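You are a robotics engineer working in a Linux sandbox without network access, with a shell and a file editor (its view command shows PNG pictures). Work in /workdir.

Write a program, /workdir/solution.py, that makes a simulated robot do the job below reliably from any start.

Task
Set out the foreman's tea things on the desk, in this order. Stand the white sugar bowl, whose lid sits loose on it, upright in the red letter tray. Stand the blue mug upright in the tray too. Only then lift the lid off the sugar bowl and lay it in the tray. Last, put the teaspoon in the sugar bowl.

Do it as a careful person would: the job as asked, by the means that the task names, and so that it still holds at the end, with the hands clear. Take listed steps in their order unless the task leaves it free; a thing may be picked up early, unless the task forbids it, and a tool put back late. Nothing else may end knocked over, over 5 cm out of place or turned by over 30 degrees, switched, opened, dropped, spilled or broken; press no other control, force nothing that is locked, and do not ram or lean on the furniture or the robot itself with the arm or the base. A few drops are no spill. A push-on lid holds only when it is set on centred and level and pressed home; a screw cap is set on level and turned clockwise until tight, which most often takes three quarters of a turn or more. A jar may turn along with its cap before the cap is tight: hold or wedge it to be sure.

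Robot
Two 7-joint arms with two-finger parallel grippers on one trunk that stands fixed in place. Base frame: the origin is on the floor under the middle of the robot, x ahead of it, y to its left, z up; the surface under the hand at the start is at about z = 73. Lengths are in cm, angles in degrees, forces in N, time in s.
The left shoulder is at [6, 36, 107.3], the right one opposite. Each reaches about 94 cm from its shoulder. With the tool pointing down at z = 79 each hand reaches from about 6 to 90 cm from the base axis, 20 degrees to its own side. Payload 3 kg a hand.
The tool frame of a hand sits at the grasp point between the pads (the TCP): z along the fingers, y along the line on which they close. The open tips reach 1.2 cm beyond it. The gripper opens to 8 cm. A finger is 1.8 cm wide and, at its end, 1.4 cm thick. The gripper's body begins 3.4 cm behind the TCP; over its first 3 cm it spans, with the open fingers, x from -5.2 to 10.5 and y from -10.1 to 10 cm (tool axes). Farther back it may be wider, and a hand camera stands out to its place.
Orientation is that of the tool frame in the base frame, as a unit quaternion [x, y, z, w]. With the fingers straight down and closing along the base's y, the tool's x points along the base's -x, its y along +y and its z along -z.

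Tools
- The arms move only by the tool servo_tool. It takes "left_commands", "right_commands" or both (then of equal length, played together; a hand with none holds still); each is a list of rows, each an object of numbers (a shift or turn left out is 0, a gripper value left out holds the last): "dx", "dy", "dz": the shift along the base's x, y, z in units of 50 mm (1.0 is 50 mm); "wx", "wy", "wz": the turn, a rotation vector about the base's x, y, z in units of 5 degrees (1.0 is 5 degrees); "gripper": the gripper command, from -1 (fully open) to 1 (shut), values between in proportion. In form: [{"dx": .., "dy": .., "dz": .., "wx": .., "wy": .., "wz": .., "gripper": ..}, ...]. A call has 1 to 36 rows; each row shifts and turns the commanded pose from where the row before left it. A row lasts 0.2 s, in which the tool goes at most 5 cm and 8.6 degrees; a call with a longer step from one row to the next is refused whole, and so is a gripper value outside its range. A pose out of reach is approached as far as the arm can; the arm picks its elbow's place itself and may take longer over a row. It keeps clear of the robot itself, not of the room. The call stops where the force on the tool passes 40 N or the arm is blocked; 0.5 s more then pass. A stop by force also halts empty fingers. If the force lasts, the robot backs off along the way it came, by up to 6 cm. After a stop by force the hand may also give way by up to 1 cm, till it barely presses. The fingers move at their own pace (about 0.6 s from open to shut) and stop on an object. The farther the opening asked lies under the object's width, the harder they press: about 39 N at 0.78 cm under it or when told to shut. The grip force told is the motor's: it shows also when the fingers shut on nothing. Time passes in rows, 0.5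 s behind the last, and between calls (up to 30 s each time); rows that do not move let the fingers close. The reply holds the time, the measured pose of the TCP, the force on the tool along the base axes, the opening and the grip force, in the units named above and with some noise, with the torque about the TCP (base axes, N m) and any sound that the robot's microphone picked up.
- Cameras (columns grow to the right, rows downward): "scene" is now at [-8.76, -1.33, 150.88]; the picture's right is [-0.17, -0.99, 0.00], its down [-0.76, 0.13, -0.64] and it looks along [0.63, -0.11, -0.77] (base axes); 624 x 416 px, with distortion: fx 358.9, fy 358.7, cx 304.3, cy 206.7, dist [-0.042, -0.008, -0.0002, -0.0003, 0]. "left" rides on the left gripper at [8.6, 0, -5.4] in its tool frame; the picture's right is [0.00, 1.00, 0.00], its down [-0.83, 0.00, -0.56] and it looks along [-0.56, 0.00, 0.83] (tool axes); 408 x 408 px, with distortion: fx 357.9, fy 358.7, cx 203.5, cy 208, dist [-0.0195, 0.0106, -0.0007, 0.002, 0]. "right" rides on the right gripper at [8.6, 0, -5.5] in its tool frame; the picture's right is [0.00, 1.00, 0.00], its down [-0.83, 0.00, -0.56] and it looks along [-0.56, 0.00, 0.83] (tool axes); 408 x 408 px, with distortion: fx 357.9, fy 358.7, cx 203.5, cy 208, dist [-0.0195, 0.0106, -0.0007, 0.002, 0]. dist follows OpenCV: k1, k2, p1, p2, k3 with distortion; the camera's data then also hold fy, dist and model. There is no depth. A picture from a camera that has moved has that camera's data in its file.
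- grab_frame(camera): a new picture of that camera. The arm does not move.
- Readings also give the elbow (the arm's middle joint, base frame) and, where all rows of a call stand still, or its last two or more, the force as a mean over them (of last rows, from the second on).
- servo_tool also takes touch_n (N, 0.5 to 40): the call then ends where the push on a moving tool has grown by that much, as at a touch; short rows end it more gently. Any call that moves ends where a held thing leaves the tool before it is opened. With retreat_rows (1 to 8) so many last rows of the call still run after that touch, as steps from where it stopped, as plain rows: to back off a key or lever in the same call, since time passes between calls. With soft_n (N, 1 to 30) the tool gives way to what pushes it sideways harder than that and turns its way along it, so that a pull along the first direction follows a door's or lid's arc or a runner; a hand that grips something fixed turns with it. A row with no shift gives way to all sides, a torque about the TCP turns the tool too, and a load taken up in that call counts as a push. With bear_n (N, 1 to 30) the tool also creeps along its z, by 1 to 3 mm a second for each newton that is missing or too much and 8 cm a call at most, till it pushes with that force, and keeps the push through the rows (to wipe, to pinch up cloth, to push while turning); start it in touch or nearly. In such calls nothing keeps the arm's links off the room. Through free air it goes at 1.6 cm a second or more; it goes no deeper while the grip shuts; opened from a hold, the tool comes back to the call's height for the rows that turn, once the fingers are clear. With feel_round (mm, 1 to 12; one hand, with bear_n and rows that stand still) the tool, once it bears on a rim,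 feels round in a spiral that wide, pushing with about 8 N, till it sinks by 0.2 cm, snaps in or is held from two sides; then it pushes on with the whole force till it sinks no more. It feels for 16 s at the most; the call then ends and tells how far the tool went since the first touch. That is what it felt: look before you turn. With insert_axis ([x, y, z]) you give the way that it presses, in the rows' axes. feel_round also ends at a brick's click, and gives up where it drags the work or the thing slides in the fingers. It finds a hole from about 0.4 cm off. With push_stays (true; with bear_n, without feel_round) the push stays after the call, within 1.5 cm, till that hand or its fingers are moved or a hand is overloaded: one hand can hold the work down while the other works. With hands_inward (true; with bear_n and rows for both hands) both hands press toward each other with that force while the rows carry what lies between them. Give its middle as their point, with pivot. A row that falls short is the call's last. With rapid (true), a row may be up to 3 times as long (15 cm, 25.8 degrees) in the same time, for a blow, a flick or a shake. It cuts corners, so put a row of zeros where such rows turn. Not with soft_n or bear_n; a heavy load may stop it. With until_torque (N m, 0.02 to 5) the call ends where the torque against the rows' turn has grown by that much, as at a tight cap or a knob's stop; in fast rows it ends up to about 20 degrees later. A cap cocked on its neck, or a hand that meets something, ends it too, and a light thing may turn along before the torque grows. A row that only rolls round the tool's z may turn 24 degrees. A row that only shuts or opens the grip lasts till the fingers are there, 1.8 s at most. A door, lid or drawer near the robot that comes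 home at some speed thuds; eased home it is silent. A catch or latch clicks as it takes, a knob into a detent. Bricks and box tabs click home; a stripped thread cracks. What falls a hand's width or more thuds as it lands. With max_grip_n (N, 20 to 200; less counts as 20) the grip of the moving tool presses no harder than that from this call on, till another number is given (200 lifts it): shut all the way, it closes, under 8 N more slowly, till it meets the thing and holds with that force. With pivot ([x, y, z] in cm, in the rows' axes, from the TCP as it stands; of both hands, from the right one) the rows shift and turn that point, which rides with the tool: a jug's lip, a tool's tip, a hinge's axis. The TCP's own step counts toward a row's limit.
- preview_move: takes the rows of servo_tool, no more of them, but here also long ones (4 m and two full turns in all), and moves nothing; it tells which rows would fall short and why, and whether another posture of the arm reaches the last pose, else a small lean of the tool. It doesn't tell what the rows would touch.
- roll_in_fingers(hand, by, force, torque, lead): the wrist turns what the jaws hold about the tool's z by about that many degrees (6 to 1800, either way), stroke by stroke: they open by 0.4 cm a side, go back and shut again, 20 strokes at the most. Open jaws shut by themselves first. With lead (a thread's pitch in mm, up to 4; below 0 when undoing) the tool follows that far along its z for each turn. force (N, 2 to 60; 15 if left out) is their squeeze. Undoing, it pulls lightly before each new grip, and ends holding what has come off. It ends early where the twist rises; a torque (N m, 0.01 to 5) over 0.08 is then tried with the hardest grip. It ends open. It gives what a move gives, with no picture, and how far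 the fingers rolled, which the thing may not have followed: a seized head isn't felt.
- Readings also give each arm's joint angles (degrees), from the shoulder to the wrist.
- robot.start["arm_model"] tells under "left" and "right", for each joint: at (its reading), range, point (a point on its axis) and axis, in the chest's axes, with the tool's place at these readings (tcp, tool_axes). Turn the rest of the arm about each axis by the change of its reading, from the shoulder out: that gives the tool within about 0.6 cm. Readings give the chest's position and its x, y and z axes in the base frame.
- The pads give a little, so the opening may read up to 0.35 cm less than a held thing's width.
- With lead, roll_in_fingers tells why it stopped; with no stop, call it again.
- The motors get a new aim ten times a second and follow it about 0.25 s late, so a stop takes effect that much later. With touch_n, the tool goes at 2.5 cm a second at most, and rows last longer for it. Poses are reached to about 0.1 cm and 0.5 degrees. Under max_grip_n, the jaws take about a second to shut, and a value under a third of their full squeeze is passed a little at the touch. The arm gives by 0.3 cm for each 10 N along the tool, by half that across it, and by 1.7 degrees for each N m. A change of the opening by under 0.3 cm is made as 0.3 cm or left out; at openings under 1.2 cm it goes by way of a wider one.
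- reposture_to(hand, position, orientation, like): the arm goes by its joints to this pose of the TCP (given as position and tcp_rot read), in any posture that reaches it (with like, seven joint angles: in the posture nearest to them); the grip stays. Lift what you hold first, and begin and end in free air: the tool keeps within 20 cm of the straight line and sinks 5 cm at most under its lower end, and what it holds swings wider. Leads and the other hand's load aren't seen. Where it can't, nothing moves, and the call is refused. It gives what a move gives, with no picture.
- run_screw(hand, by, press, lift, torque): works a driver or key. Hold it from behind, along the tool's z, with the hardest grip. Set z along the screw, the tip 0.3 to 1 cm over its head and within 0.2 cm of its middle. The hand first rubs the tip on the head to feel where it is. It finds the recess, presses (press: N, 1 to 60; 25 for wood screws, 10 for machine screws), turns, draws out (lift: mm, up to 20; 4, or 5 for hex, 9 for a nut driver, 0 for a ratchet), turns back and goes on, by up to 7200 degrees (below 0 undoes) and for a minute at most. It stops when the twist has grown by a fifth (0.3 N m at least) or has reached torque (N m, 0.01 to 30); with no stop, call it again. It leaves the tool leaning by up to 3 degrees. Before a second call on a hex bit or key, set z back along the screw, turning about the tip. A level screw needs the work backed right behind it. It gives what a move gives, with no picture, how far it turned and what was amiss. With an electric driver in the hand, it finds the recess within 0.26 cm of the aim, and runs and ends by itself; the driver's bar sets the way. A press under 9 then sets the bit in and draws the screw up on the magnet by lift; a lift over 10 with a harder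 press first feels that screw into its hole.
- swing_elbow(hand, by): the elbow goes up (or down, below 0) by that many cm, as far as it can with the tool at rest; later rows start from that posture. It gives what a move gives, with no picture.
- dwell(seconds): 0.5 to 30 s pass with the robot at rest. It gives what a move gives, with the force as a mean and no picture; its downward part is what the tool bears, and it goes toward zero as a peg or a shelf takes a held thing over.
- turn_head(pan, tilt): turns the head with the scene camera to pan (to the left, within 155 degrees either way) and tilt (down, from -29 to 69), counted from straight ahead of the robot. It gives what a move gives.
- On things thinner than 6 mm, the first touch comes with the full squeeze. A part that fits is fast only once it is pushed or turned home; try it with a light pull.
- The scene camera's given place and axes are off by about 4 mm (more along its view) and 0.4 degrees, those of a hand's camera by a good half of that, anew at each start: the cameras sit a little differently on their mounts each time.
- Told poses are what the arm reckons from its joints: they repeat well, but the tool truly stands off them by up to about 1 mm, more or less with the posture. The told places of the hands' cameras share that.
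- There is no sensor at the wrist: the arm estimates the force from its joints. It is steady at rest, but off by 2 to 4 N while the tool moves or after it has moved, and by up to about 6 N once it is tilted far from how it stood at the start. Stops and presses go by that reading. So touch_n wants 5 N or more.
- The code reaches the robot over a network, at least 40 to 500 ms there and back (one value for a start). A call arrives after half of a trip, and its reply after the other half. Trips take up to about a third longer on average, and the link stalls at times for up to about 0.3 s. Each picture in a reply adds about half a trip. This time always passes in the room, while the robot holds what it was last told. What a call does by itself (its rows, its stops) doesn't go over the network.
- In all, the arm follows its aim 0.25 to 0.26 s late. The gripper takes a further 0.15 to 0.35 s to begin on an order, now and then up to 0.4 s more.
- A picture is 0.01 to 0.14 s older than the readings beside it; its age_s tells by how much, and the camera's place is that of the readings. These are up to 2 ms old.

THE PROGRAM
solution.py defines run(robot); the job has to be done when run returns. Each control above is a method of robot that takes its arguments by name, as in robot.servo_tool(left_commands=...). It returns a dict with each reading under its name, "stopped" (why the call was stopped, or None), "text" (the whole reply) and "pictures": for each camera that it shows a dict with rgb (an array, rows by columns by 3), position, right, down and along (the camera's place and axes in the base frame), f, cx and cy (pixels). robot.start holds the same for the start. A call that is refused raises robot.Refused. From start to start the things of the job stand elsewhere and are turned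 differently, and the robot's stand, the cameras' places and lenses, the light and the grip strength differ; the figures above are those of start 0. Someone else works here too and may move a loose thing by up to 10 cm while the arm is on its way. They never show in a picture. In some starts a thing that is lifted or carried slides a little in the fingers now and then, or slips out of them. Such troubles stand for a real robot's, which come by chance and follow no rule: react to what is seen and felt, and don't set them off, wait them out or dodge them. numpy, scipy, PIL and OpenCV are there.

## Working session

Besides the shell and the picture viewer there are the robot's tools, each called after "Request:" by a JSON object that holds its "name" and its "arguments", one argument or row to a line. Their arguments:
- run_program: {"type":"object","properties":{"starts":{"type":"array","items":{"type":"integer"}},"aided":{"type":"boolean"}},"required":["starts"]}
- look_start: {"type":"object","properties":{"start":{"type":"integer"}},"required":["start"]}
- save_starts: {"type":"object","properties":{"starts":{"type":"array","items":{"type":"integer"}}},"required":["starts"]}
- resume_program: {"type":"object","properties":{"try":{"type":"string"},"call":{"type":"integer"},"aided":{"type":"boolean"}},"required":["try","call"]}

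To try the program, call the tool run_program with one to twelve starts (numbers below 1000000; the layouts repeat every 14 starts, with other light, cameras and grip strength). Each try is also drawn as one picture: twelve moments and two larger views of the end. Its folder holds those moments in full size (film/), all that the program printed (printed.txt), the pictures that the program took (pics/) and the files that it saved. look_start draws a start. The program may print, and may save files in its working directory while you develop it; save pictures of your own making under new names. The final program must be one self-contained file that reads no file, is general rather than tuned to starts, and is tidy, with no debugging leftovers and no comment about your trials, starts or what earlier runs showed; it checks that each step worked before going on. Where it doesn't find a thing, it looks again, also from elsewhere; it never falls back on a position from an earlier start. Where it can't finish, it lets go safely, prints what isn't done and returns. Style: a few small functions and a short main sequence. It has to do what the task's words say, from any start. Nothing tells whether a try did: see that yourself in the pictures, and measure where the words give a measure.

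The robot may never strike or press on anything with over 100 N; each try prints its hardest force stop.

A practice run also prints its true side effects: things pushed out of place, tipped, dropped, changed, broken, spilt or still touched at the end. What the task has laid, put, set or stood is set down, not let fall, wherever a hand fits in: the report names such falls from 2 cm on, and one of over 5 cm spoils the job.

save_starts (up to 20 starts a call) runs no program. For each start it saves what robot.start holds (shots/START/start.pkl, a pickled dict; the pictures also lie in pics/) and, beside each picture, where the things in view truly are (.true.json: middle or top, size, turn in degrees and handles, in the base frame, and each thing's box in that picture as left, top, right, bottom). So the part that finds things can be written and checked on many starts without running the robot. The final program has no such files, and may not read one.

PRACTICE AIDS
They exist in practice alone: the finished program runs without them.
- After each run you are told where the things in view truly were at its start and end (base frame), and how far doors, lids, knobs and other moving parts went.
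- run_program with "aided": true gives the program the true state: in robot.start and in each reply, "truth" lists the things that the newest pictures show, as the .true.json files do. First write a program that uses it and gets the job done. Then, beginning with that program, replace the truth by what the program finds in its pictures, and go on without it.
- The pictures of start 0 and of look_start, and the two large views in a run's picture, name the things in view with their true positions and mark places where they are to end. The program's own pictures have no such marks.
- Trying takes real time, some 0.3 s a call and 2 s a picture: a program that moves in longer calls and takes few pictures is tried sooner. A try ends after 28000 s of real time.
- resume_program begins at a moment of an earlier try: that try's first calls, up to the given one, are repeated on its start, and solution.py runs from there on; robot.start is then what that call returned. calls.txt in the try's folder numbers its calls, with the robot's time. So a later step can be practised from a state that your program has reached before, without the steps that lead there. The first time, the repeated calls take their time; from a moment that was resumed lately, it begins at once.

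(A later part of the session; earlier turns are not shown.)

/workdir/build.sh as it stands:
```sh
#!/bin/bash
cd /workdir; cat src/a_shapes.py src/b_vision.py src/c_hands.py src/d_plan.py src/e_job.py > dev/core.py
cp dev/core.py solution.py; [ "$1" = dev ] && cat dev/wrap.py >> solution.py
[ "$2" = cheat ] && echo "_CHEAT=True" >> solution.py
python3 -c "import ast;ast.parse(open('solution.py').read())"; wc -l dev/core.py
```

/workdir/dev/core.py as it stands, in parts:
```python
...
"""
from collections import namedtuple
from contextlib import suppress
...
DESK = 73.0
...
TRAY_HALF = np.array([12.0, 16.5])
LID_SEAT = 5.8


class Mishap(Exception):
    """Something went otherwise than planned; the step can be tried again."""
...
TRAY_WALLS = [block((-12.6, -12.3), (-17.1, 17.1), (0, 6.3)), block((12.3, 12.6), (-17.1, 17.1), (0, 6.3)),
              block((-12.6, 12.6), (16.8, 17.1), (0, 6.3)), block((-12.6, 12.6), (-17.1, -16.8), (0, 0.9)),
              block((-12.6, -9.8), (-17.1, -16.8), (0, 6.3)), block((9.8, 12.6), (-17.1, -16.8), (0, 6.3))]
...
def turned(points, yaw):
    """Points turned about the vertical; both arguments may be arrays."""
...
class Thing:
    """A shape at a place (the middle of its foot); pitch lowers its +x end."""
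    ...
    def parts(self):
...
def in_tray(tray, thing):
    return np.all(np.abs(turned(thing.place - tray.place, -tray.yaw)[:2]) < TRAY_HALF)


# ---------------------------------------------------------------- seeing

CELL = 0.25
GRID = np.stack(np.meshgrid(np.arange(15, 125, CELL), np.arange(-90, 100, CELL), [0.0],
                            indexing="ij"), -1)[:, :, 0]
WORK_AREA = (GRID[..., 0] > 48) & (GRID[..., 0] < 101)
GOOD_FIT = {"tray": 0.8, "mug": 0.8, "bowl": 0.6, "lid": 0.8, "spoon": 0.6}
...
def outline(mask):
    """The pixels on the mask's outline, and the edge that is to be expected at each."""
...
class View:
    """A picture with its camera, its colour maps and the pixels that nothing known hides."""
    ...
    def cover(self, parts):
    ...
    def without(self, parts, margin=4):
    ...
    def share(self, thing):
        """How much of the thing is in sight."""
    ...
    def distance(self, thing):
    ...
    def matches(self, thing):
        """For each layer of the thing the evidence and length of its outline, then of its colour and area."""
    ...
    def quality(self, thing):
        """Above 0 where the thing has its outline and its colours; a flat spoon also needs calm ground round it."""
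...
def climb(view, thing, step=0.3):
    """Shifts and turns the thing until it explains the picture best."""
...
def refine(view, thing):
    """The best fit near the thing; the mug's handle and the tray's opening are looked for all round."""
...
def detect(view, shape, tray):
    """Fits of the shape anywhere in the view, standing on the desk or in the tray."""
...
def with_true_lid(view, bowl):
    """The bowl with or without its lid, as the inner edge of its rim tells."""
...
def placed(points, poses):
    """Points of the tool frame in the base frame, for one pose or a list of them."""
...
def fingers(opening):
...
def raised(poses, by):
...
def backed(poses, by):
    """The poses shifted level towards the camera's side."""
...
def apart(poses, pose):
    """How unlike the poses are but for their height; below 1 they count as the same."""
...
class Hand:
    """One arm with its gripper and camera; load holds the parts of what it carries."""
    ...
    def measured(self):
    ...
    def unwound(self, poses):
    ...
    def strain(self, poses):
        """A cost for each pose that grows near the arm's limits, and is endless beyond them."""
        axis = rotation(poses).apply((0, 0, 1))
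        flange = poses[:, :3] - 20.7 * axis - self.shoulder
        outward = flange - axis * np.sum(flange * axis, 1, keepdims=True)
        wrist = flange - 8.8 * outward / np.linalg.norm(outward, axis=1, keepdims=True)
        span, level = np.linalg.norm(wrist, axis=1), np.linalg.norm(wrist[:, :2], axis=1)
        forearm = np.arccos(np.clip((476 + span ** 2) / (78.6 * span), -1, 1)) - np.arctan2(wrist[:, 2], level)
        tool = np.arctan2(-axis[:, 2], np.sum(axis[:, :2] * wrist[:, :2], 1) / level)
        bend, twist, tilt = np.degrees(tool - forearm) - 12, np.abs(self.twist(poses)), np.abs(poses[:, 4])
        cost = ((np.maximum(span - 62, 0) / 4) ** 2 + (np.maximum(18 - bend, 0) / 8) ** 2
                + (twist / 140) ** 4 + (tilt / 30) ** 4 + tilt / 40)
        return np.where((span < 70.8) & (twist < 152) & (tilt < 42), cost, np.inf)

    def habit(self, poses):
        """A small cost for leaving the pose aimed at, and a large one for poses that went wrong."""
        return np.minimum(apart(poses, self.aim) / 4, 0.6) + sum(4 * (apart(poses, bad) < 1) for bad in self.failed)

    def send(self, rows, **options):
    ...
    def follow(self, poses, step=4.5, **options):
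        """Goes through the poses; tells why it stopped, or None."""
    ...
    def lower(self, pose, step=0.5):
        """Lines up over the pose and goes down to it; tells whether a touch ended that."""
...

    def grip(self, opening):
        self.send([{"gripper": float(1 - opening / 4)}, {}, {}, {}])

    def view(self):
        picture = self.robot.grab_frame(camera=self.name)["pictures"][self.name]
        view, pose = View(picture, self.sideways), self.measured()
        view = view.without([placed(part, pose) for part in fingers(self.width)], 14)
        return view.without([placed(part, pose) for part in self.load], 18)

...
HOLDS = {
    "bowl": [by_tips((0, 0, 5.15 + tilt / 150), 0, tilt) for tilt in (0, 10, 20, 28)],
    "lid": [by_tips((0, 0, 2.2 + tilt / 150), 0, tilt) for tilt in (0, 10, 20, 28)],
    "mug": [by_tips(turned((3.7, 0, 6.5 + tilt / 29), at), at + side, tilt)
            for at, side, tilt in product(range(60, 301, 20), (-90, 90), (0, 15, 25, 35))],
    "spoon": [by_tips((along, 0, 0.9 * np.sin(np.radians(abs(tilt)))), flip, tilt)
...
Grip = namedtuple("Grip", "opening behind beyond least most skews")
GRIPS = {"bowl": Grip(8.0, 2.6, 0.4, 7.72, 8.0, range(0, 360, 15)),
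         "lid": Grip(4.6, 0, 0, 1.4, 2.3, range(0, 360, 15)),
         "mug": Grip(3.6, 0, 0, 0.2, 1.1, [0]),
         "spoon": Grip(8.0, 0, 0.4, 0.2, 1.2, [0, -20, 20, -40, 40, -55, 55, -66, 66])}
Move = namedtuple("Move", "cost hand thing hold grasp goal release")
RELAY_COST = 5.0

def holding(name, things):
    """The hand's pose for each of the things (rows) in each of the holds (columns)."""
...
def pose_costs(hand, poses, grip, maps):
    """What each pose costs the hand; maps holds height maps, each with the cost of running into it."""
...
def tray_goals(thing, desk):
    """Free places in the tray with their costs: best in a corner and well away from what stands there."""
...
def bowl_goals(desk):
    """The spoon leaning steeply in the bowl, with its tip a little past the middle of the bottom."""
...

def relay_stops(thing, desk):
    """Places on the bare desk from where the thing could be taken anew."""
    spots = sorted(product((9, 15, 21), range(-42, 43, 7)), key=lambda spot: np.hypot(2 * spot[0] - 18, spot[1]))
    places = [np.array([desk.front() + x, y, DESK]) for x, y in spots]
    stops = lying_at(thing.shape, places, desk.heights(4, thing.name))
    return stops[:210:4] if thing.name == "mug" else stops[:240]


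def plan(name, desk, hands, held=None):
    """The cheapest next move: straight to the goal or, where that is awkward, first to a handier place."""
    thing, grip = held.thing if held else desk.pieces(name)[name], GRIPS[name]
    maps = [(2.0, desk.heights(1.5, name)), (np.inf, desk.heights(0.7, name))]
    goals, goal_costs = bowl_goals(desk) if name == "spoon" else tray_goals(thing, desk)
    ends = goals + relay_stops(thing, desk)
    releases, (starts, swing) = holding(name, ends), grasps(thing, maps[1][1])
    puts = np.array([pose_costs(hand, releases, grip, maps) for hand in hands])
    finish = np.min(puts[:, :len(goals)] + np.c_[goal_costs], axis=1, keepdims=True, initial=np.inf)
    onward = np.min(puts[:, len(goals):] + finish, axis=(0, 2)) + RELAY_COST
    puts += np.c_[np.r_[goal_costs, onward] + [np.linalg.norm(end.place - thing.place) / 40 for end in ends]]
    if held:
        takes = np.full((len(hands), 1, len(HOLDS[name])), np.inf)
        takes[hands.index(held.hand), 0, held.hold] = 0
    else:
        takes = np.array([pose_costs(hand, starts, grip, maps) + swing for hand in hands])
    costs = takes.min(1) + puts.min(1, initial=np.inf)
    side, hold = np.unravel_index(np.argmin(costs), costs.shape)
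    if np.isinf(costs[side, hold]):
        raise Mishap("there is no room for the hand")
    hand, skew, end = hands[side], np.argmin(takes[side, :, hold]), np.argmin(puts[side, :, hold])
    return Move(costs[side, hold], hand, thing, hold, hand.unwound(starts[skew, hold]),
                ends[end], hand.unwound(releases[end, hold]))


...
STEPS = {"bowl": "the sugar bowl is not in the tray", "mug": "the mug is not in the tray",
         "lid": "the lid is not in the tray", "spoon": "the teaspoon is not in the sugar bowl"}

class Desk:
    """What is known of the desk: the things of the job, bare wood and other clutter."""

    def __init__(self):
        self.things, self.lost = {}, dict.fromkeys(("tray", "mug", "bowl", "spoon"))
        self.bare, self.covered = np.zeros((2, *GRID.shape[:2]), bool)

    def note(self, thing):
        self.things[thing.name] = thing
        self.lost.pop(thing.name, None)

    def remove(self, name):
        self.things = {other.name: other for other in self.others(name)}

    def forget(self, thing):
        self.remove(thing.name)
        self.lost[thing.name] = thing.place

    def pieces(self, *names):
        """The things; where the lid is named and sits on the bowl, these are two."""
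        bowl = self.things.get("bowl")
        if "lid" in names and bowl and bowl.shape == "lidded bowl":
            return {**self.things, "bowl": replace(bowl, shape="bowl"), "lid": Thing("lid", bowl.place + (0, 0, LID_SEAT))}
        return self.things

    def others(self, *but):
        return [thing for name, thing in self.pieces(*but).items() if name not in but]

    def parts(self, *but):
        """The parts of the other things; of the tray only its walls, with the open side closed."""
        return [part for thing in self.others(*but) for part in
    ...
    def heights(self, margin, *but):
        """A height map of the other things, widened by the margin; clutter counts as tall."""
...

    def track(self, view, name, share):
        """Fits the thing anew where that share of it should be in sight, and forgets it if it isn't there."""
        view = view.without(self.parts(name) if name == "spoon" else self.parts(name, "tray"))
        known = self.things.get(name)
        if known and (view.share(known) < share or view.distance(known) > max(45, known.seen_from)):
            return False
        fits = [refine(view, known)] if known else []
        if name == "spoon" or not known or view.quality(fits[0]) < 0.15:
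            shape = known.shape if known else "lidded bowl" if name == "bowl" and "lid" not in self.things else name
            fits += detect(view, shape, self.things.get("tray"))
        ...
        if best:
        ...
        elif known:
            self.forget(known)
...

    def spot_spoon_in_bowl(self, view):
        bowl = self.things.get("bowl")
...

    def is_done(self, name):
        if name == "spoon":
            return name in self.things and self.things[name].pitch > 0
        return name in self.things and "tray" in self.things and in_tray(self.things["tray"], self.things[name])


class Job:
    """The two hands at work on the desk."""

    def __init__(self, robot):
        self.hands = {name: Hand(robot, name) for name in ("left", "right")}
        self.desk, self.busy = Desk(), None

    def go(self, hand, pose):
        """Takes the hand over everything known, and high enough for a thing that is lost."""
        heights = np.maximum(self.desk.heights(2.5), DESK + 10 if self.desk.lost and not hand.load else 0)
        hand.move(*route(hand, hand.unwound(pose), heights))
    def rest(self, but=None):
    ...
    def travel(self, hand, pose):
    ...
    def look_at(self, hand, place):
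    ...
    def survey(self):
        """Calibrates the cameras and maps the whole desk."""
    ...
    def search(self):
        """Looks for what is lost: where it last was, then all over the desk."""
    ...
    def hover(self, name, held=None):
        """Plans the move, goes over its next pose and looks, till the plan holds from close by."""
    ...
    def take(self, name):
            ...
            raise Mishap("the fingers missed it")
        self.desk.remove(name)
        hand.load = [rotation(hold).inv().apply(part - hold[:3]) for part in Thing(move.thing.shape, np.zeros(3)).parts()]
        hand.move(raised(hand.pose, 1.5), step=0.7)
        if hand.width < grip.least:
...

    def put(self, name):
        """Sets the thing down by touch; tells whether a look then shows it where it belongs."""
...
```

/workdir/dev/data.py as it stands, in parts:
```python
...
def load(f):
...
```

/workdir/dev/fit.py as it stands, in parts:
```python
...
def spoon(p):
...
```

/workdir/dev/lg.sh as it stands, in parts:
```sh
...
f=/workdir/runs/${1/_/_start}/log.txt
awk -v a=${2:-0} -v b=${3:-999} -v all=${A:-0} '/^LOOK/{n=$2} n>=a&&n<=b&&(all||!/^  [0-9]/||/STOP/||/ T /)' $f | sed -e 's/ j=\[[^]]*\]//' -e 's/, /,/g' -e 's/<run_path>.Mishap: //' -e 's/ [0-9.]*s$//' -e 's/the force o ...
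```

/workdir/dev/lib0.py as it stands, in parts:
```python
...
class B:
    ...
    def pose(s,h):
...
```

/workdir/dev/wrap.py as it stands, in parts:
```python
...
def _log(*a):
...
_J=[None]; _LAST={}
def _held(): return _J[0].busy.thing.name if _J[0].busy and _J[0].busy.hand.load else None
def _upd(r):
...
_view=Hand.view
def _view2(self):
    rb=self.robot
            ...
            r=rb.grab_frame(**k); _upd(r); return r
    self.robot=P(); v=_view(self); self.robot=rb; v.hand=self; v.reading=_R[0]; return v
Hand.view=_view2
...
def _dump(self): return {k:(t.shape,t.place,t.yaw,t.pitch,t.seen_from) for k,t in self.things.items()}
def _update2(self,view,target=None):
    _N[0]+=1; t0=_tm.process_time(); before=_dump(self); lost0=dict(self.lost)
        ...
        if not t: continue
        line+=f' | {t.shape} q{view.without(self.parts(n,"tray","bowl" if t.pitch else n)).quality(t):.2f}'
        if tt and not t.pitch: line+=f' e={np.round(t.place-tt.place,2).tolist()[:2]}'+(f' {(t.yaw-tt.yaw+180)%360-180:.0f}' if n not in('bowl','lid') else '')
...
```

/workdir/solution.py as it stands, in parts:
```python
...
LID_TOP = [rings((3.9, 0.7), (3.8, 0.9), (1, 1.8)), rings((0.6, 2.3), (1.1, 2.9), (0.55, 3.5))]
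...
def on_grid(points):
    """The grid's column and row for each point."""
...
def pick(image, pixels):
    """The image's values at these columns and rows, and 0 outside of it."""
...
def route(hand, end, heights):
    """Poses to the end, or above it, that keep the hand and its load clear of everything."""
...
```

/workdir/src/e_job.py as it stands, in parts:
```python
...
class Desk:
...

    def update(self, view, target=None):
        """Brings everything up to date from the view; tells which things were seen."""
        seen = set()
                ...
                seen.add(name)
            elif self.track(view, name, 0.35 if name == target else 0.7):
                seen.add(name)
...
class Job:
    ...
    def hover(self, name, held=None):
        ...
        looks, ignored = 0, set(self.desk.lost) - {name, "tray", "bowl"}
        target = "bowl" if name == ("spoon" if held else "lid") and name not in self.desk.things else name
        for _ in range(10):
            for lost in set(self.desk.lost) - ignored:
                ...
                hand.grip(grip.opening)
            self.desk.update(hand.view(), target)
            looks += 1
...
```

View /workdir/dev/v.png

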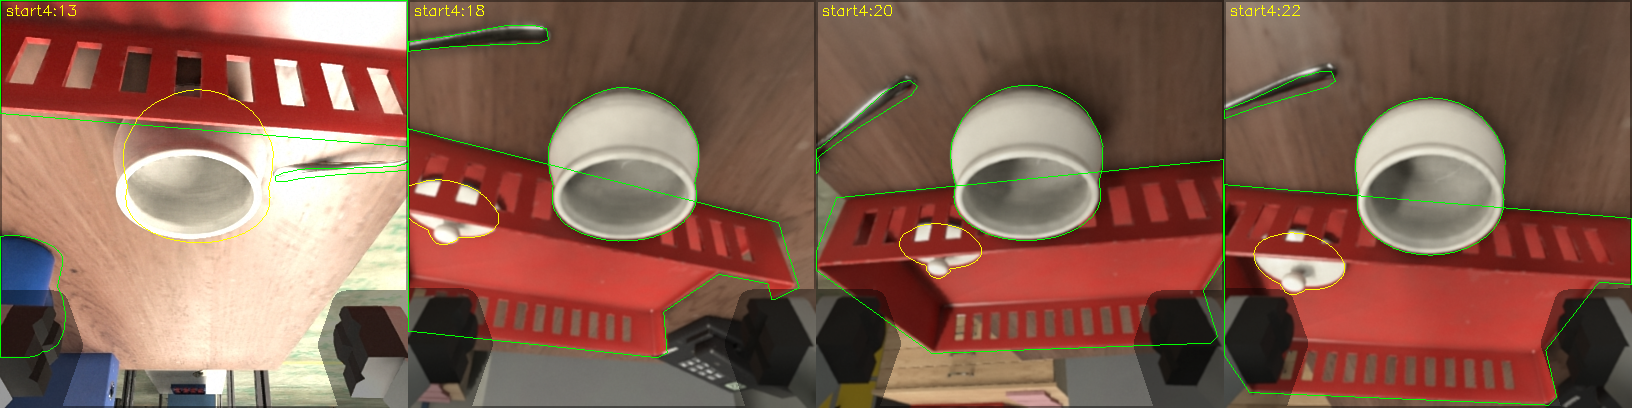

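```bash
cd /workdir/dev && cat > held.py <<'EOF'
import pickle,glob,sys,numpy as np,cv2
from core import *
ims=[]
for f in sorted(glob.glob('../runs/00[89]_*/v*.pkl')):
    d=pickle.load(open(f,'rb'))
    if d['held']!='bowl': continue
    v=View(d['pic'],d['sideways']); pose=d['pose']
    hold=min(HOLDS['bowl'],key=lambda h:abs(h[4]-pose[4]))
    v=v.without([placed(p,pose) for p in fingers(7.9)],14)
    place=pose[:3]-turned(hold[:3],pose[3])
    t=Thing('lidded bowl',place); t2=climb(v,t)
    tb=[x for x in d['truth'] if x['name']=='sugar bowl']
    m=v.matches(t2)
    print(f[8:],'tilt',round(pose[4]),'q',round(v.quality(t),2),round(v.quality(t2),2),np.round(t2.place-t.place,2),np.round(m[:,0]/m[:,1],2),np.round(m[:,2]/m[:,3],2),'truth dz',round(tb[0]['foot_top_z'][0]-place[2],1) if tb else None)
    im=v.rgb.copy(); px,_=outline(v.cover(t2.parts())); im[px[:,1],px[:,0]]=(0,255,0); ims.append(cv2.resize(im,(270,270)))
while len(ims)%6: ims.append(ims[0]*0)
cv2.imwrite('v.png',np.vstack([np.hstack(ims[i:i+6]) for i in range(0,len(ims),6)])[...,::-1])
EOF
python3 held.py
```

```text
008_start0/v10.pkl tilt 0 q 0.05 0.21 [0.08 0.08 0.  ] [0.57 0.68] [0.97 0.71] truth dz 0.2
008_start1/v07.pkl tilt 20 q -0.33 0.1 [0.38 0.34 0.  ] [0.49 0.48] [1.   0.86] truth dz 0.2
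008_start4/v07.pkl tilt 0 q 0.26 0.51 [0.08 0.08 0.  ] [0.73 0.95] [1.   0.98] truth dz -0.0
008_start5/v07.pkl tilt 20 q -0.31 -0.01 [-0.23  0.38  0.  ] [0.22 0.46] [1.   0.93] truth dz 0.2
008_start6/v07.pkl tilt 10 q 0.0 0.36 [0.34 0.   0.  ] [0.87 0.62] [1.   0.96] truth dz 0.2
008_start7/v07.pkl tilt 0 q -0.46 0.19 [-0.38  0.26  0.  ] [0.63 0.49] [0.99 0.96] truth dz 0.1
009_start0/v10.pkl tilt 10 q -0.01 0.12 [0.26 0.22 0.  ] [0.58 0.48] [1.   0.81] truth dz 0.2
009_start1/v07.pkl tilt 20 q 0.06 0.1 [0.04 0.   0.  ] [0.49 0.48] [1.   0.87] truth dz 0.1
009_start2/v07.pkl tilt 20 q -0.33 0.04 [0.26 0.49 0.  ] [0.5  0.35] [0.99 0.87] truth dz 0.2
009_start3/v07.pkl tilt 10 q -0.02 0.04 [0.08 0.   0.  ] [0.31 0.6 ] [0.8  0.62] truth dz 0.1
009_start4/v07.pkl tilt 0 q -0.51 -0.47 [ 0.04 -0.15  0.  ] [ 0.54 -0.16] [1.   0.04] truth dz -8.0
009_start5/v07.pkl tilt 20 q -0.32 -0.31 [-0.04  0.    0.  ] [0.1  0.05] [1.   0.85] truth dz 0.2
009_start6/v07.pkl tilt 0 q 0.18 0.19 [-0.04  0.    0.  ] [0.27 0.73] [1.   0.99] truth dz 0.1
```

View /workdir/dev/v.png

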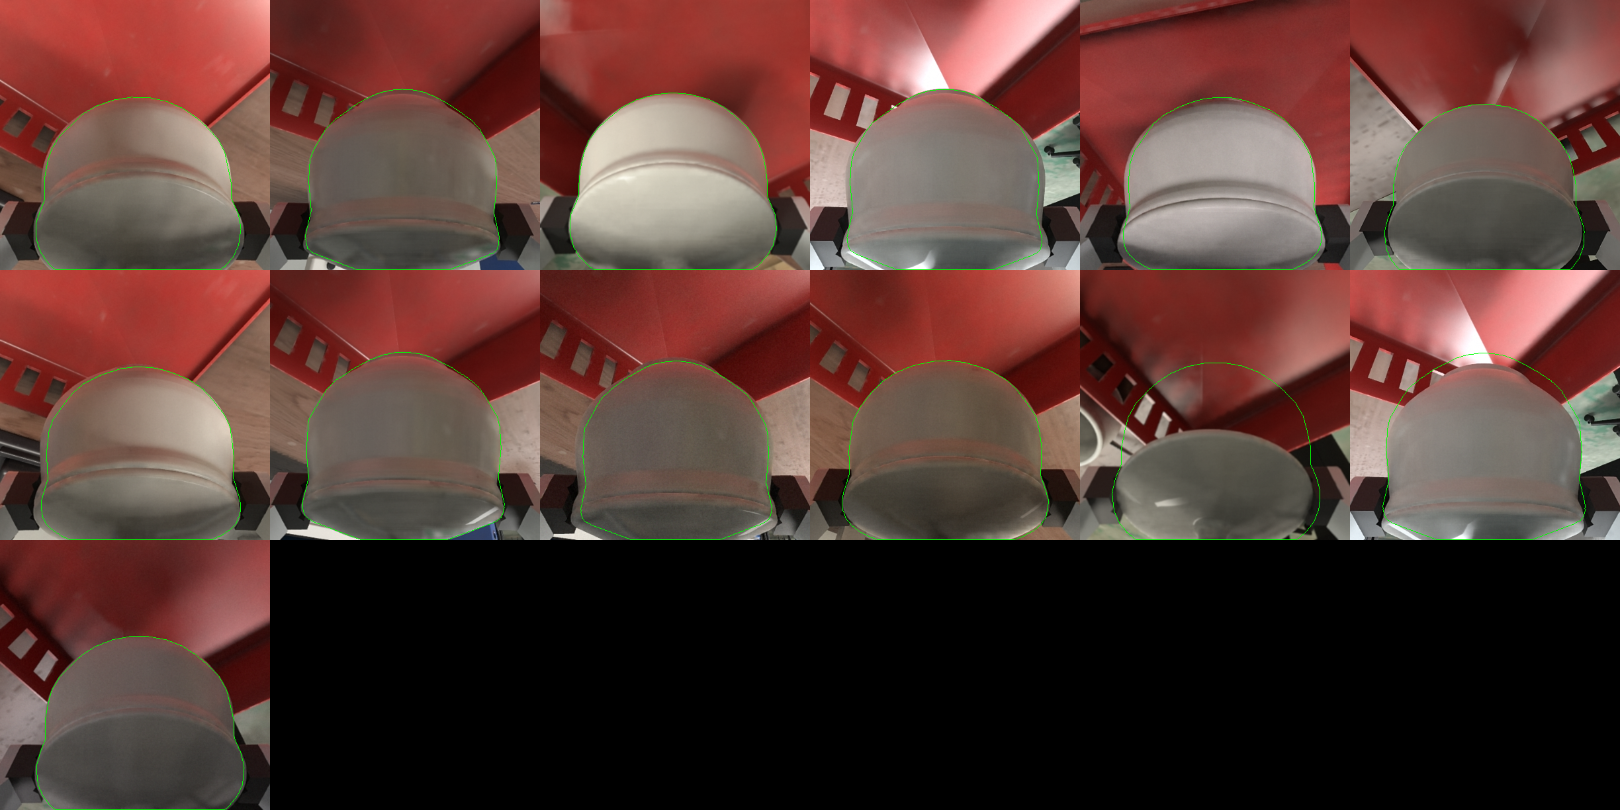

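```bash
cd /workdir && cp -r src dev/src_v9 && python3 - <<'EOF'
import re
def sub(f,a,b):
    s=open(f).read(); assert s.count(a)==1,(f,a,s.count(a)); open(f,'w').write(s.replace(a,b))
A,B,C,D,E=['src/'+n+'.py' for n in('a_shapes','b_vision','c_hands','d_plan','e_job')]
sub(A,'from collections import namedtuple','from collections import Counter, namedtuple')
sub(A,'''    return np.all(np.abs(turned(thing.place - tray.place, -tray.yaw)[:2]) < TRAY_HALF)
''','''    return np.all(np.abs(turned(thing.place - tray.place, -tray.yaw)[:2]) < TRAY_HALF)


def walls_between(tray, eye, place):
    """The tray's walls that may hide the place from the eye."""
    eye, place = turned([eye - tray.place, place - tray.place], -tray.yaw)
    nearest = [np.clip(place, wall.min(0), wall.max(0)) for wall in TRAY_WALLS]
    return [wall for wall, spot in zip(tray.parts()[1:], nearest) if (eye - spot)[:2] @ (place - spot)[:2] < 0]
''')
sub(C,'''+ (twist / 140) ** 4 + (tilt / 30) ** 4''','''+ (twist / 140) ** 4 + twist / 200 + (tilt / 30) ** 4''')
sub(C,'''        """A small cost for leaving the pose aimed at, and a large one for poses that went wrong."""
        return np.minimum(apart(poses, self.aim) / 4, 0.6) + sum(4 * (apart(poses, bad) < 1) for bad in self.failed)''',
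'''        """A gain for keeping to the pose aimed at, and a cost for poses that went wrong."""
        return 2.5 * np.minimum(apart(poses, self.aim) - 1, 0) + sum(5 * (apart(poses, bad) < 1) for bad in self.failed)''')
sub(C,'''    def grip(self, opening):''','''    def set_down(self, pose):
        """Goes down to the pose and a little beyond, slowly at the last, until the load stands."""
        return self.lower(raised(pose, 1.6)) or self.lower(raised(pose, -0.8), 0.2)

    def feel_in(self):
        """Lets the load feel its way off a rim into the opening."""
        self.send([{}] * 3, bear_n=8, feel_round=7, insert_axis=[0, 0, -1])
        self.pose = self.measured()

    def grip(self, opening):''')
sub(C,'''    def view(self):''','''    def view(self, hide_load=True):''')
sub(C,'''for part in self.load], 18)''','''for part in self.load if hide_load], 18)''')
sub(D,'''Grip(8.0, 0, 0.4, 0.2, 1.2, [0,''','''Grip(8.0, 0, 0.4, 0.07, 1.2, [0,''')
sub(D,'RELAY_COST = 5.0','RELAY_COST = 5.6')
sub(D,'''def relay_stops(thing, desk):''','''def goals_of(thing, desk):
    """Where the thing is to go, with costs; a lid that is off before its time goes back on the bowl."""
    if thing.name == "spoon":
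        return bowl_goals(desk)
    if thing.name == "lid" and desk.steps_left()[0] != "lid":
        return [Thing("lid", desk.things["bowl"].place + (0, 0, LID_SEAT), yaw) for yaw in range(0, 360, 15)], [0.0] * 24
    return tray_goals(thing, desk)


def relay_stops(thing, desk):''')
sub(D,'''bowl_goals(desk) if name == "spoon" else tray_goals(thing, desk)''','''goals_of(thing, desk)''')
s=open(E).read()
a=s.index('class Desk:'); b=s.index('    def pieces(')
s=s[:a]+'''class Desk:
    """What is known of the desk: the things of the job, bare wood and other clutter."""

    def __init__(self):
        self.things, self.lost = {}, dict.fromkeys(("tray", "mug", "bowl", "spoon"))
        self.held, self.dropped = None, set()
        self.bare, self.covered = np.zeros((2, *GRID.shape[:2]), bool)

    def note(self, thing):
        self.things[thing.name] = thing
        self.lost.pop(thing.name, None)

    def remove(self, name):
        self.things = {other.name: other for other in self.others(name)}

    def forget(self, thing):
        self.remove(thing.name)
        self.lost[thing.name] = thing.place

    def lid_is_off(self):
        return "lid" in self.things or self.held == "lid"

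'''+s[b:]
a=s.index('    def track('); b=s.index('    def spot_spoon_in_bowl(')
s=s[:a]+'''    def screens(self, view, name):
        """The parts that may hide the thing in the view; the tray's slots could also pass for a spoon."""
        if name == "spoon":
            return self.parts(name)
        tray, thing = self.things.get("tray"), self.things.get(name)
        walls = walls_between(tray, view.eye, thing.place) if tray and thing and name != "tray" else []
        return self.parts(name, "tray") + walls

    def track(self, view, name, share):
        """Fits the thing anew where that share of it should be in sight, and forgets it if it isn't there."""
        view, known = view.without(self.screens(view, name)), self.things.get(name)
        if known and (view.share(known) < share or view.distance(known) > max(45, known.seen_from)):
            return False
        fits = [refine(view, known)] if known else []
        if name == "spoon" or not known or view.quality(fits[0]) < 0.15:
            shape = known.shape if known else "lidded bowl" if name == "bowl" and not self.lid_is_off() else name
            fits += detect(view, shape, self.things.get("tray"))
        best = max((fit for fit in fits if view.quality(fit) > 0), key=view.score, default=None)
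        if best:
            self.note(replace(best, seen_from=view.distance(best)))
        elif known:
            self.forget(known)
        return best is not None

    def check_lid(self, view):
        """Unless the lid is known to be elsewhere, a close look tells whether it is on the bowl."""
        bowl, view = self.things["bowl"], view.without(self.screens(view, "bowl"))
        if not self.lid_is_off() and view.distance(bowl) < 43 and view.share(bowl) > 0.8:
            self.note(with_true_lid(view, bowl))
            self.lost["lid"] = bowl.place
        if self.things["bowl"].shape != "bowl":
            self.lost.pop("lid", None)

'''+s[b:]
a=s.index('    def is_done('); b=s.index('class Job:')
s=s[:a]+'''    def is_done(self, name):
        thing, tray = self.things.get(name), self.things.get("tray")
        if name == "spoon":
            return thing and thing.pitch > 0
        return thing and tray and in_tray(tray, thing) and name not in self.dropped

    def steps_left(self):
        return [name for name in STEPS if not self.is_done(name)]

    def next_thing(self):
        """What to take next, or None; a lid that is off before its time comes first."""
        name = next(iter(self.steps_left()), None)
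        return "lid" if name in ("bowl", "mug") and "lid" in self.things else name


'''+s[b:]
s=s.replace("DESK + 10 if self.desk.lost and not hand.load else 0","DESK + 10 if self.desk.lost else 0")
s=s.replace('''        self.desk.remove(name)
        hand.load''','''        self.desk.remove(name)
        self.desk.held = name
        hand.load''')
a=s.index('    def put(')
s=s[:a]+'''    def has_lid_alone(self):
        """Whether the bowl has dropped from under its lid: the camera then sees past its belly."""
        hand, thing = self.busy.hand, self.busy.thing
        if thing.shape != "lidded bowl" or not 7 < hand.width < 7.8:
            return False
        bowl = replace(thing, place=hand.pose[:3] - turned(HOLDS["bowl"][self.busy.hold][:3], hand.pose[3]))
        _, _, colour, area = hand.view(hide_load=False).matches(bowl)[1]
        return colour < 0.5 * area

    def put(self, name):
        """Sets the thing down by touch, and looks whether it is there."""
        move = self.hover(name, self.busy)
        hand, is_seat = move.hand, name == "lid" and move.goal.place[2] > DESK + LID_SEAT / 2
        if self.has_lid_alone():
            raise Mishap("it dropped from under its lid")
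        hand.set_down(move.release)
        if hand.width < GRIPS[name].least * 0.9:
            raise Mishap("it slipped out")
        if hand.pose[2] > move.release[2] + 3:
            raise Mishap("it came down on something")
        if is_seat:
            hand.feel_in()
        self.release()
        self.desk.dropped.discard(name)
        placed_thing = replace(self.desk.things["bowl"], shape="lidded bowl") if is_seat else move.goal
        self.desk.note(placed_thing)
        if placed_thing.name not in self.look_at(hand, placed_thing.place):
            self.desk.forget(placed_thing)

    def release(self):
        """Opens the fingers and draws them out the way they came."""
        hand, grip = self.busy.hand, GRIPS[self.busy.thing.name]
        hand.grip(grip.opening)
        hand.load, self.busy, self.desk.held = [], None, None
        out = raised(backed(hand.pose, grip.behind), grip.beyond)
        hand.follow([raised(hand.pose, grip.beyond), out], 0.8)
        hand.follow([raised(out, 7)], 2)

    def put_back(self):
        """Sets what is still in the hand down where it came from; a lid without its bowl goes on the bare desk."""
        hand, pose, desk = self.busy.hand, self.busy.grasp, self.desk
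        if self.has_lid_alone():
            desk.held, desk.lost["bowl"] = "lid", (pose[:3] + hand.pose[:3]) / 2
            self.search()
            poses = raised(holding("bowl", relay_stops(self.busy.thing, desk))[:, self.busy.hold], -BOWL_SHOULDER)
            pose = hand.unwound(poses[np.argmin(pose_costs(hand, poses, GRIPS["bowl"], [(np.inf, desk.heights(2))]))])
        self.travel(hand, raised(pose, 2.5))
        hand.set_down(pose)

    def recover(self):
        """After a mishap: lets go safely and leaves the thing to be found and set down anew."""
        for hand in self.hands.values():
            hand.failed.append(hand.aim)
        if not self.busy:
            return
        hand, name = self.busy.hand, self.busy.thing.name
        if hand.load:
            hand.grip(0)
            if hand.width > GRIPS[name].least / 2:
                with suppress(Mishap):
                    self.put_back()
        self.desk.dropped.add(name)
        self.desk.forget(Thing(self.desk.held or name, hand.pose[:3]))
        self.release()

    def work(self):
        """Does the steps in their order; after a mishap it looks again and takes up the first one that is left."""
        tries = Counter()
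        while max(tries.values(), default=0) < 10:
            name = "search"
            try:
                self.search()
                name = self.desk.next_thing()
                if not name:
                    return
                self.take(name)
                self.put(name)
                for hand in self.hands.values():
                    hand.failed.clear()
            except Mishap as mishap:
                print(f"{name}: {mishap}")
                self.recover()
            tries[name] += 1


def run(robot):
    job = Job(robot)
    try:
        job.survey()
        job.work()
        job.rest()
    except Mishap as mishap:
        print(mishap)
    for name in job.desk.steps_left():
        print("Not done:", STEPS[name])
'''
open(E,'w').write(s)
sub(A,'LID_SEAT = 5.8\n','LID_SEAT = 5.8\nBOWL_SHOULDER = 5.15\n')
sub(D,'(0, 0, 5.15 + tilt / 150)','(0, 0, BOWL_SHOULDER + tilt / 150)')
w='dev/wrap.py'
sub(w,"def _view2(self):","def _view2(self,**kw):"); sub(w,"v=_view(self);","v=_view(self,**kw);")
sub(w,"def _held(): return _J[0].busy.thing.name if _J[0].busy and _J[0].busy.hand.load else None","def _held(): return _J[0].desk.held")
sub(w,"""view.without(self.parts(n,"tray","bowl" if t.pitch else n))""","""view.without(self.parts(n,"tray","bowl") if t.pitch else self.screens(view,n))""")
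open(w,'a').write('''_hla=Job.has_lid_alone
def _hla2(self):
    r=_hla(self)
    if self.busy.thing.shape=='lidded bowl' and self.busy.hand.width<7.8: _log('LIDALONE',r,self.busy.hand.width)
    return r
Job.has_lid_alone=_hla2
_fi=Hand.feel_in
def _fi2(self):
    _fi(self); _log('FEEL',self.reading['text'][:420].replace('\\n',' / '))
Hand.feel_in=_fi2
''')
EOF
./build.sh dev; cat dev/offp.py | head -50
```

```text
996 dev/core.py
from offl import *
def sim(d,verbose=True,steps=STEPS):
    job=Job(FR()); job.desk=d; tot=[]
    for name in steps:
        for k in range(4):
            t0=time.time()
            try: m=plan(name,d,list(job.hands.values()))
            except Mishap as e:
                if verbose: print('   FAIL',name,e)
                return None
            sk=(m.grasp[3]-m.thing.yaw-HOLDS[name][m.hold][3]+180)%360-180
            if verbose: print(f'   {name:5s} {m.hand.name[0]} c={m.cost:4.1f} g={np.round(m.grasp[:5]).astype(int).tolist()} r={np.round(m.release[:5]).astype(int).tolist()} {time.time()-t0:.1f}s',f'skew {sk:.0f} s {HOLDS[name][m.hold][0]:.1f}' if name=='spoon' else '')
            d.remove(name); d.note(m.goal); tot.append((name,m.cost))
            if d.is_done(name): break
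        else: print('   LOOP',name); return None
    return tot
if __name__=='__main__':
    for s in map(int,sys.argv[1:]):
        d=pickle.load(open(f'/workdir/dev/desk{s}.pkl','rb')); print(s); sim(d)
```

```bash
cd /workdir && python3 - <<'EOF'
def sub(f,a,b):
    s=open(f).read(); assert s.count(a)==1,(f,a,s.count(a)); open(f,'w').write(s.replace(a,b))
E='src/e_job.py'
sub(E,'''    def update(self, view, target=None):
        """Brings everything up to date from the view; tells which things were seen."""''','''    def update(self, view, focus=(0, 0, 0)):
        """Brings everything up to date, and what is at the focus even if half hidden; tells what was seen."""
        near = {thing.name for thing in self.others("tray") if np.linalg.norm((thing.place - focus)[:2]) < 5}''')
sub(E,"0.35 if name == target else 0.7","0.35 if name in near else 0.7")
sub(E,'''        target = "bowl" if name == ("spoon" if held else "lid") and name not in self.desk.things else name
''','')
sub(E,"self.desk.update(hand.view(), target)","self.desk.update(hand.view(), (move.goal if held else move.thing).place)")
sub(E,'''            desk.held, desk.lost["bowl"] = "lid", (pose[:3] + hand.pose[:3]) / 2
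''','''            hand.load, desk.held = hand.load[:len(LID_TOP)], "lid"
            desk.lost["bowl"] = (pose[:3] + hand.pose[:3]) / 2
''')
sub('dev/wrap.py',"def _update2(self,view,target=None):","def _update2(self,view,target=(0,0,0)):")
EOF
cat > dev/faults.py <<'EOF'

_RNG=[None]; _go=Job.go
def _go2(self,hand,pose):
    name=self.desk.held
    if _RNG[0] is None: _RNG[0]=np.random.default_rng(int(abs(hand.robot.start['right_position'][0])*100)+_SEED)
    if hand.load and _FAULTS.get(name):
        kind=_FAULTS[name].pop(0)
        heights=self.desk.heights(2.5); way=route(hand,hand.unwound(pose),heights)
        k=int(_RNG[0].integers(1,len(way)))
        if kind=='capture':
            ok=[i for i in range(len(way)) if np.max(pick(self.desk.heights(.8),on_grid(placed(np.vstack(hand.load),way[i]))))<74]
            k=int(_RNG[0].choice(ok)) if ok else 0
            hand.move(*way[:k+1]); _log('FAULT capture',k,len(way))
            hand.set_down(np.r_[way[k][:2],self.busy.grasp[2],way[k][3:]]); hand.grip(8); hand.move(raised(hand.pose,1.55),step=.5); hand.grip(0); hand.move(way[k],step=1)
            return hand.move(*way[k:])
        hand.move(*way[1:k]); _log('FAULT slip',name,k,len(way),np.round(way[k],1).tolist())
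        w=hand.width; hand.send([{'gripper':float(max(-1,1-(w+(1 if name!='lid' else 1.2))/4))},{},{}]); hand.grip(0)
        raise Mishap('injected slip')
    _go(self,hand,pose)
Job.go=_go2
EOF
./build.sh dev; cat dev/faults.py >> solution.py; echo "_SEED=0; _FAULTS={'bowl':['capture']}" >> solution.py; cd dev; python3 offp.py 0 1 2 4 5 8 2>&1 | tail -40
```

```text
997 dev/core.py
0
   bowl  r c= 2.5 g=[73, 3, 79, 45, 10] r=[75, -33, 80, 40, 10] 0.6s 
Traceback (most recent call last):
  File "/workdir/dev/offp.py", line 19, in <module>
    d=pickle.load(open(f'/workdir/dev/desk{s}.pkl','rb')); print(s); sim(d)
                                                                     ~~~^^^
  File "/workdir/dev/offp.py", line 14, in sim
    if d.is_done(name): break
       ~~~~~~~~~^^^^^^
  File "/workdir/dev/core.py", line 801, in is_done
    return thing and tray and in_tray(tray, thing) and name not in self.dropped
                                                                   ^^^^^^^^^^^^
AttributeError: 'Desk' object has no attribute 'dropped'
```

```bash
cd /workdir/dev && sed -i 's/    job=Job(FR()); job.desk=d; tot=\[\]/    job=Job(FR()); job.desk=d; tot=[]; d.held=None; d.dropped=set()/' offp.py && ls desk*.pkl | tr '\n' ' ' && python3 offp.py 0 1 2 3 4 5 6 7 8 9 10 11 2>&1 | sed 's/, /,/g; s/ [0-9.]*s / /'
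```

```text
desk0.pkl desk1.pkl desk10.pkl desk11.pkl desk2.pkl desk3.pkl desk4.pkl desk5.pkl desk6.pkl desk7.pkl desk8.pkl desk9.pkl 0
   bowl  r c= 2.5 g=[73,3,79,45,10] r=[75,-33,80,40,10] 
   mug   l c= 6.2 g=[71,24,81,-54,0] r=[68,1,81,-70,0] 
   mug   r c= 1.3 g=[68,-1,81,70,0] r=[74,-55,81,30,0] 
   lid   r c= 0.9 g=[76,-33,83,45,0] r=[63,-38,77,0,0] 
   spoon l c=10.2 g=[67,35,74,10,0] r=[64,12,74,-100,0] skew 0 s -2.0
   spoon r c= 4.9 g=[64,12,74,80,22] r=[76,-36,82,90,-34] skew 0 s -2.4
1
   bowl  r c= 4.8 g=[73,13,79,45,20] r=[77,-17,80,60,20] 
   mug   l c= 4.8 g=[72,47,81,-35,15] r=[63,-18,82,-90,15] 
   lid   r c= 1.1 g=[77,-17,83,60,0] r=[75,-37,77,40,0] 
   spoon l c=10.5 g=[77,30,74,-39,0] r=[64,15,74,-100,0] skew 0 s 1.0
   spoon r c= 4.8 g=[64,12,74,80,22] r=[80,-20,82,135,-34] skew 0 s -2.4
2
   bowl  r c= 4.8 g=[72,13,79,45,20] r=[74,-20,80,60,20] 
   mug   l c= 8.1 g=[88,46,81,2,25] r=[63,-18,82,10,25] 
   lid   r c= 0.5 g=[75,-20,83,60,0] r=[76,-35,77,40,0] 
   spoon l c=10.5 g=[60,46,74,-103,0] r=[64,-1,74,-60,0] skew 0 s 1.0
   spoon r c= 3.7 g=[62,2,74,120,-30] r=[77,-16,82,60,26] skew 0 s -2.6
3
   bowl  r c= 2.2 g=[73,3,79,45,20] r=[75,-19,80,60,20] 
   mug   l c= 5.1 g=[63,34,81,62,15] r=[60,-20,82,-90,15] 
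   lid   r c= 0.5 g=[75,-18,83,60,0] r=[75,-34,77,40,0] 
   spoon r c= 6.2 g=[63,16,74,88,22] r=[77,-22,82,120,-34] skew -20 s -2.4
4
   bowl  l c= 1.9 g=[73,13,79,-60,0] r=[61,-12,80,-140,0] 
   mug   l c= 9.6 g=[89,19,81,-22,25] r=[68,-6,82,-110,25] 
   lid   r c= 1.2 g=[61,-12,83,75,0] r=[76,-20,77,80,0] 
   spoon l c=18.3 g=[59,8,74,56,-30] r=[63,14,74,-80,-30] skew 40 s 0.4
   spoon l c= 3.8 g=[64,11,74,-80,-30] r=[61,-16,82,-90,26] skew 0 s -2.6
5
   bowl  r c= 2.4 g=[73,3,79,75,10] r=[65,-11,80,120,10] 
   mug   r c= 1.7 g=[56,9,81,96,0] r=[61,-20,81,50,0] 
   lid   r c= 2.2 g=[65,-11,83,75,0] r=[80,-23,77,120,0] 
   spoon l c=10.3 g=[84,11,74,-71,22] r=[68,-9,82,-150,-34] skew 20 s -2.4
6
   bowl  l c= 3.0 g=[73,8,79,-60,10] r=[60,-19,80,-20,10] 
   mug   l c= 6.7 g=[67,41,81,-32,15] r=[70,-11,82,-10,15] 
   lid   r c= 1.0 g=[60,-19,83,60,0] r=[75,-26,77,80,0] 
   spoon l c= 7.3 g=[79,33,74,-24,22] r=[63,-18,82,-165,-34] skew -20 s -2.4
7
   bowl  l c= 2.3 g=[73,8,79,-30,10] r=[67,-10,80,-80,10] 
   mug   l c= 5.0 g=[64,22,81,-78,15] r=[58,-19,82,-90,15] 
   lid   r c= 1.1 g=[67,-10,83,75,0] r=[74,-25,77,20,0] 
   spoon l c= 6.9 g=[73,38,74,-50,-30] r=[71,-11,82,-15,26] skew -20 s -2.6
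8
   bowl  l c= 4.8 g=[73,13,79,-60,20] r=[70,-13,80,-80,20] 
   mug   l c= 6.8 g=[63,48,81,-34,0] r=[60,7,81,-90,0] 
   mug   r c= 1.0 g=[60,7,81,90,0] r=[62,-30,81,50,0] 
   lid   r c= 2.5 g=[70,-14,83,60,0] r=[76,-29,77,180,0] 
   spoon l c=10.0 g=[73,25,74,7,0] r=[65,6,74,-40,0] skew 0 s 1.0
   spoon r c= 3.9 g=[62,9,74,140,-30] r=[71,-10,82,75,26] skew 0 s -2.6
9
   bowl  l c= 3.1 g=[73,8,79,45,10] r=[59,-13,80,-20,10] 
   mug   l c= 4.3 g=[70,16,81,-63,0] r=[67,-6,81,-130,0] 
   lid   r c= 1.0 g=[60,-13,83,75,0] r=[75,-20,77,80,0] 
   spoon l c= 7.5 g=[77,35,74,22,22] r=[63,-12,82,-150,-34] skew 20 s -2.4
10
   bowl  r c= 3.2 g=[73,8,79,45,20] r=[70,-21,80,60,20] 
   mug   l c=10.4 g=[92,38,81,9,25] r=[59,-20,82,10,25] 
   lid   r c= 0.5 g=[71,-21,83,60,0] r=[72,-37,77,40,0] 
   spoon r c= 9.6 g=[60,25,74,99,22] r=[72,-24,82,120,-34] skew -20 s -2.4
11
   bowl  r c= 2.4 g=[73,3,79,45,20] r=[73,-28,80,60,20] 
   mug   l c= 7.2 g=[77,13,81,-53,15] r=[66,0,81,-90,15] 
   mug   r c= 1.3 g=[66,0,81,90,0] r=[68,-46,81,30,0] 
   lid   r c= 1.0 g=[73,-27,83,45,0] r=[64,-35,77,60,0] 
   spoon l c= 9.9 g=[58,27,74,-96,0] r=[64,-1,74,-60,0] skew 0 s 1.0
   spoon r c= 3.9 g=[63,2,74,120,-30] r=[75,-24,82,60,26] skew 0 s -2.6
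```

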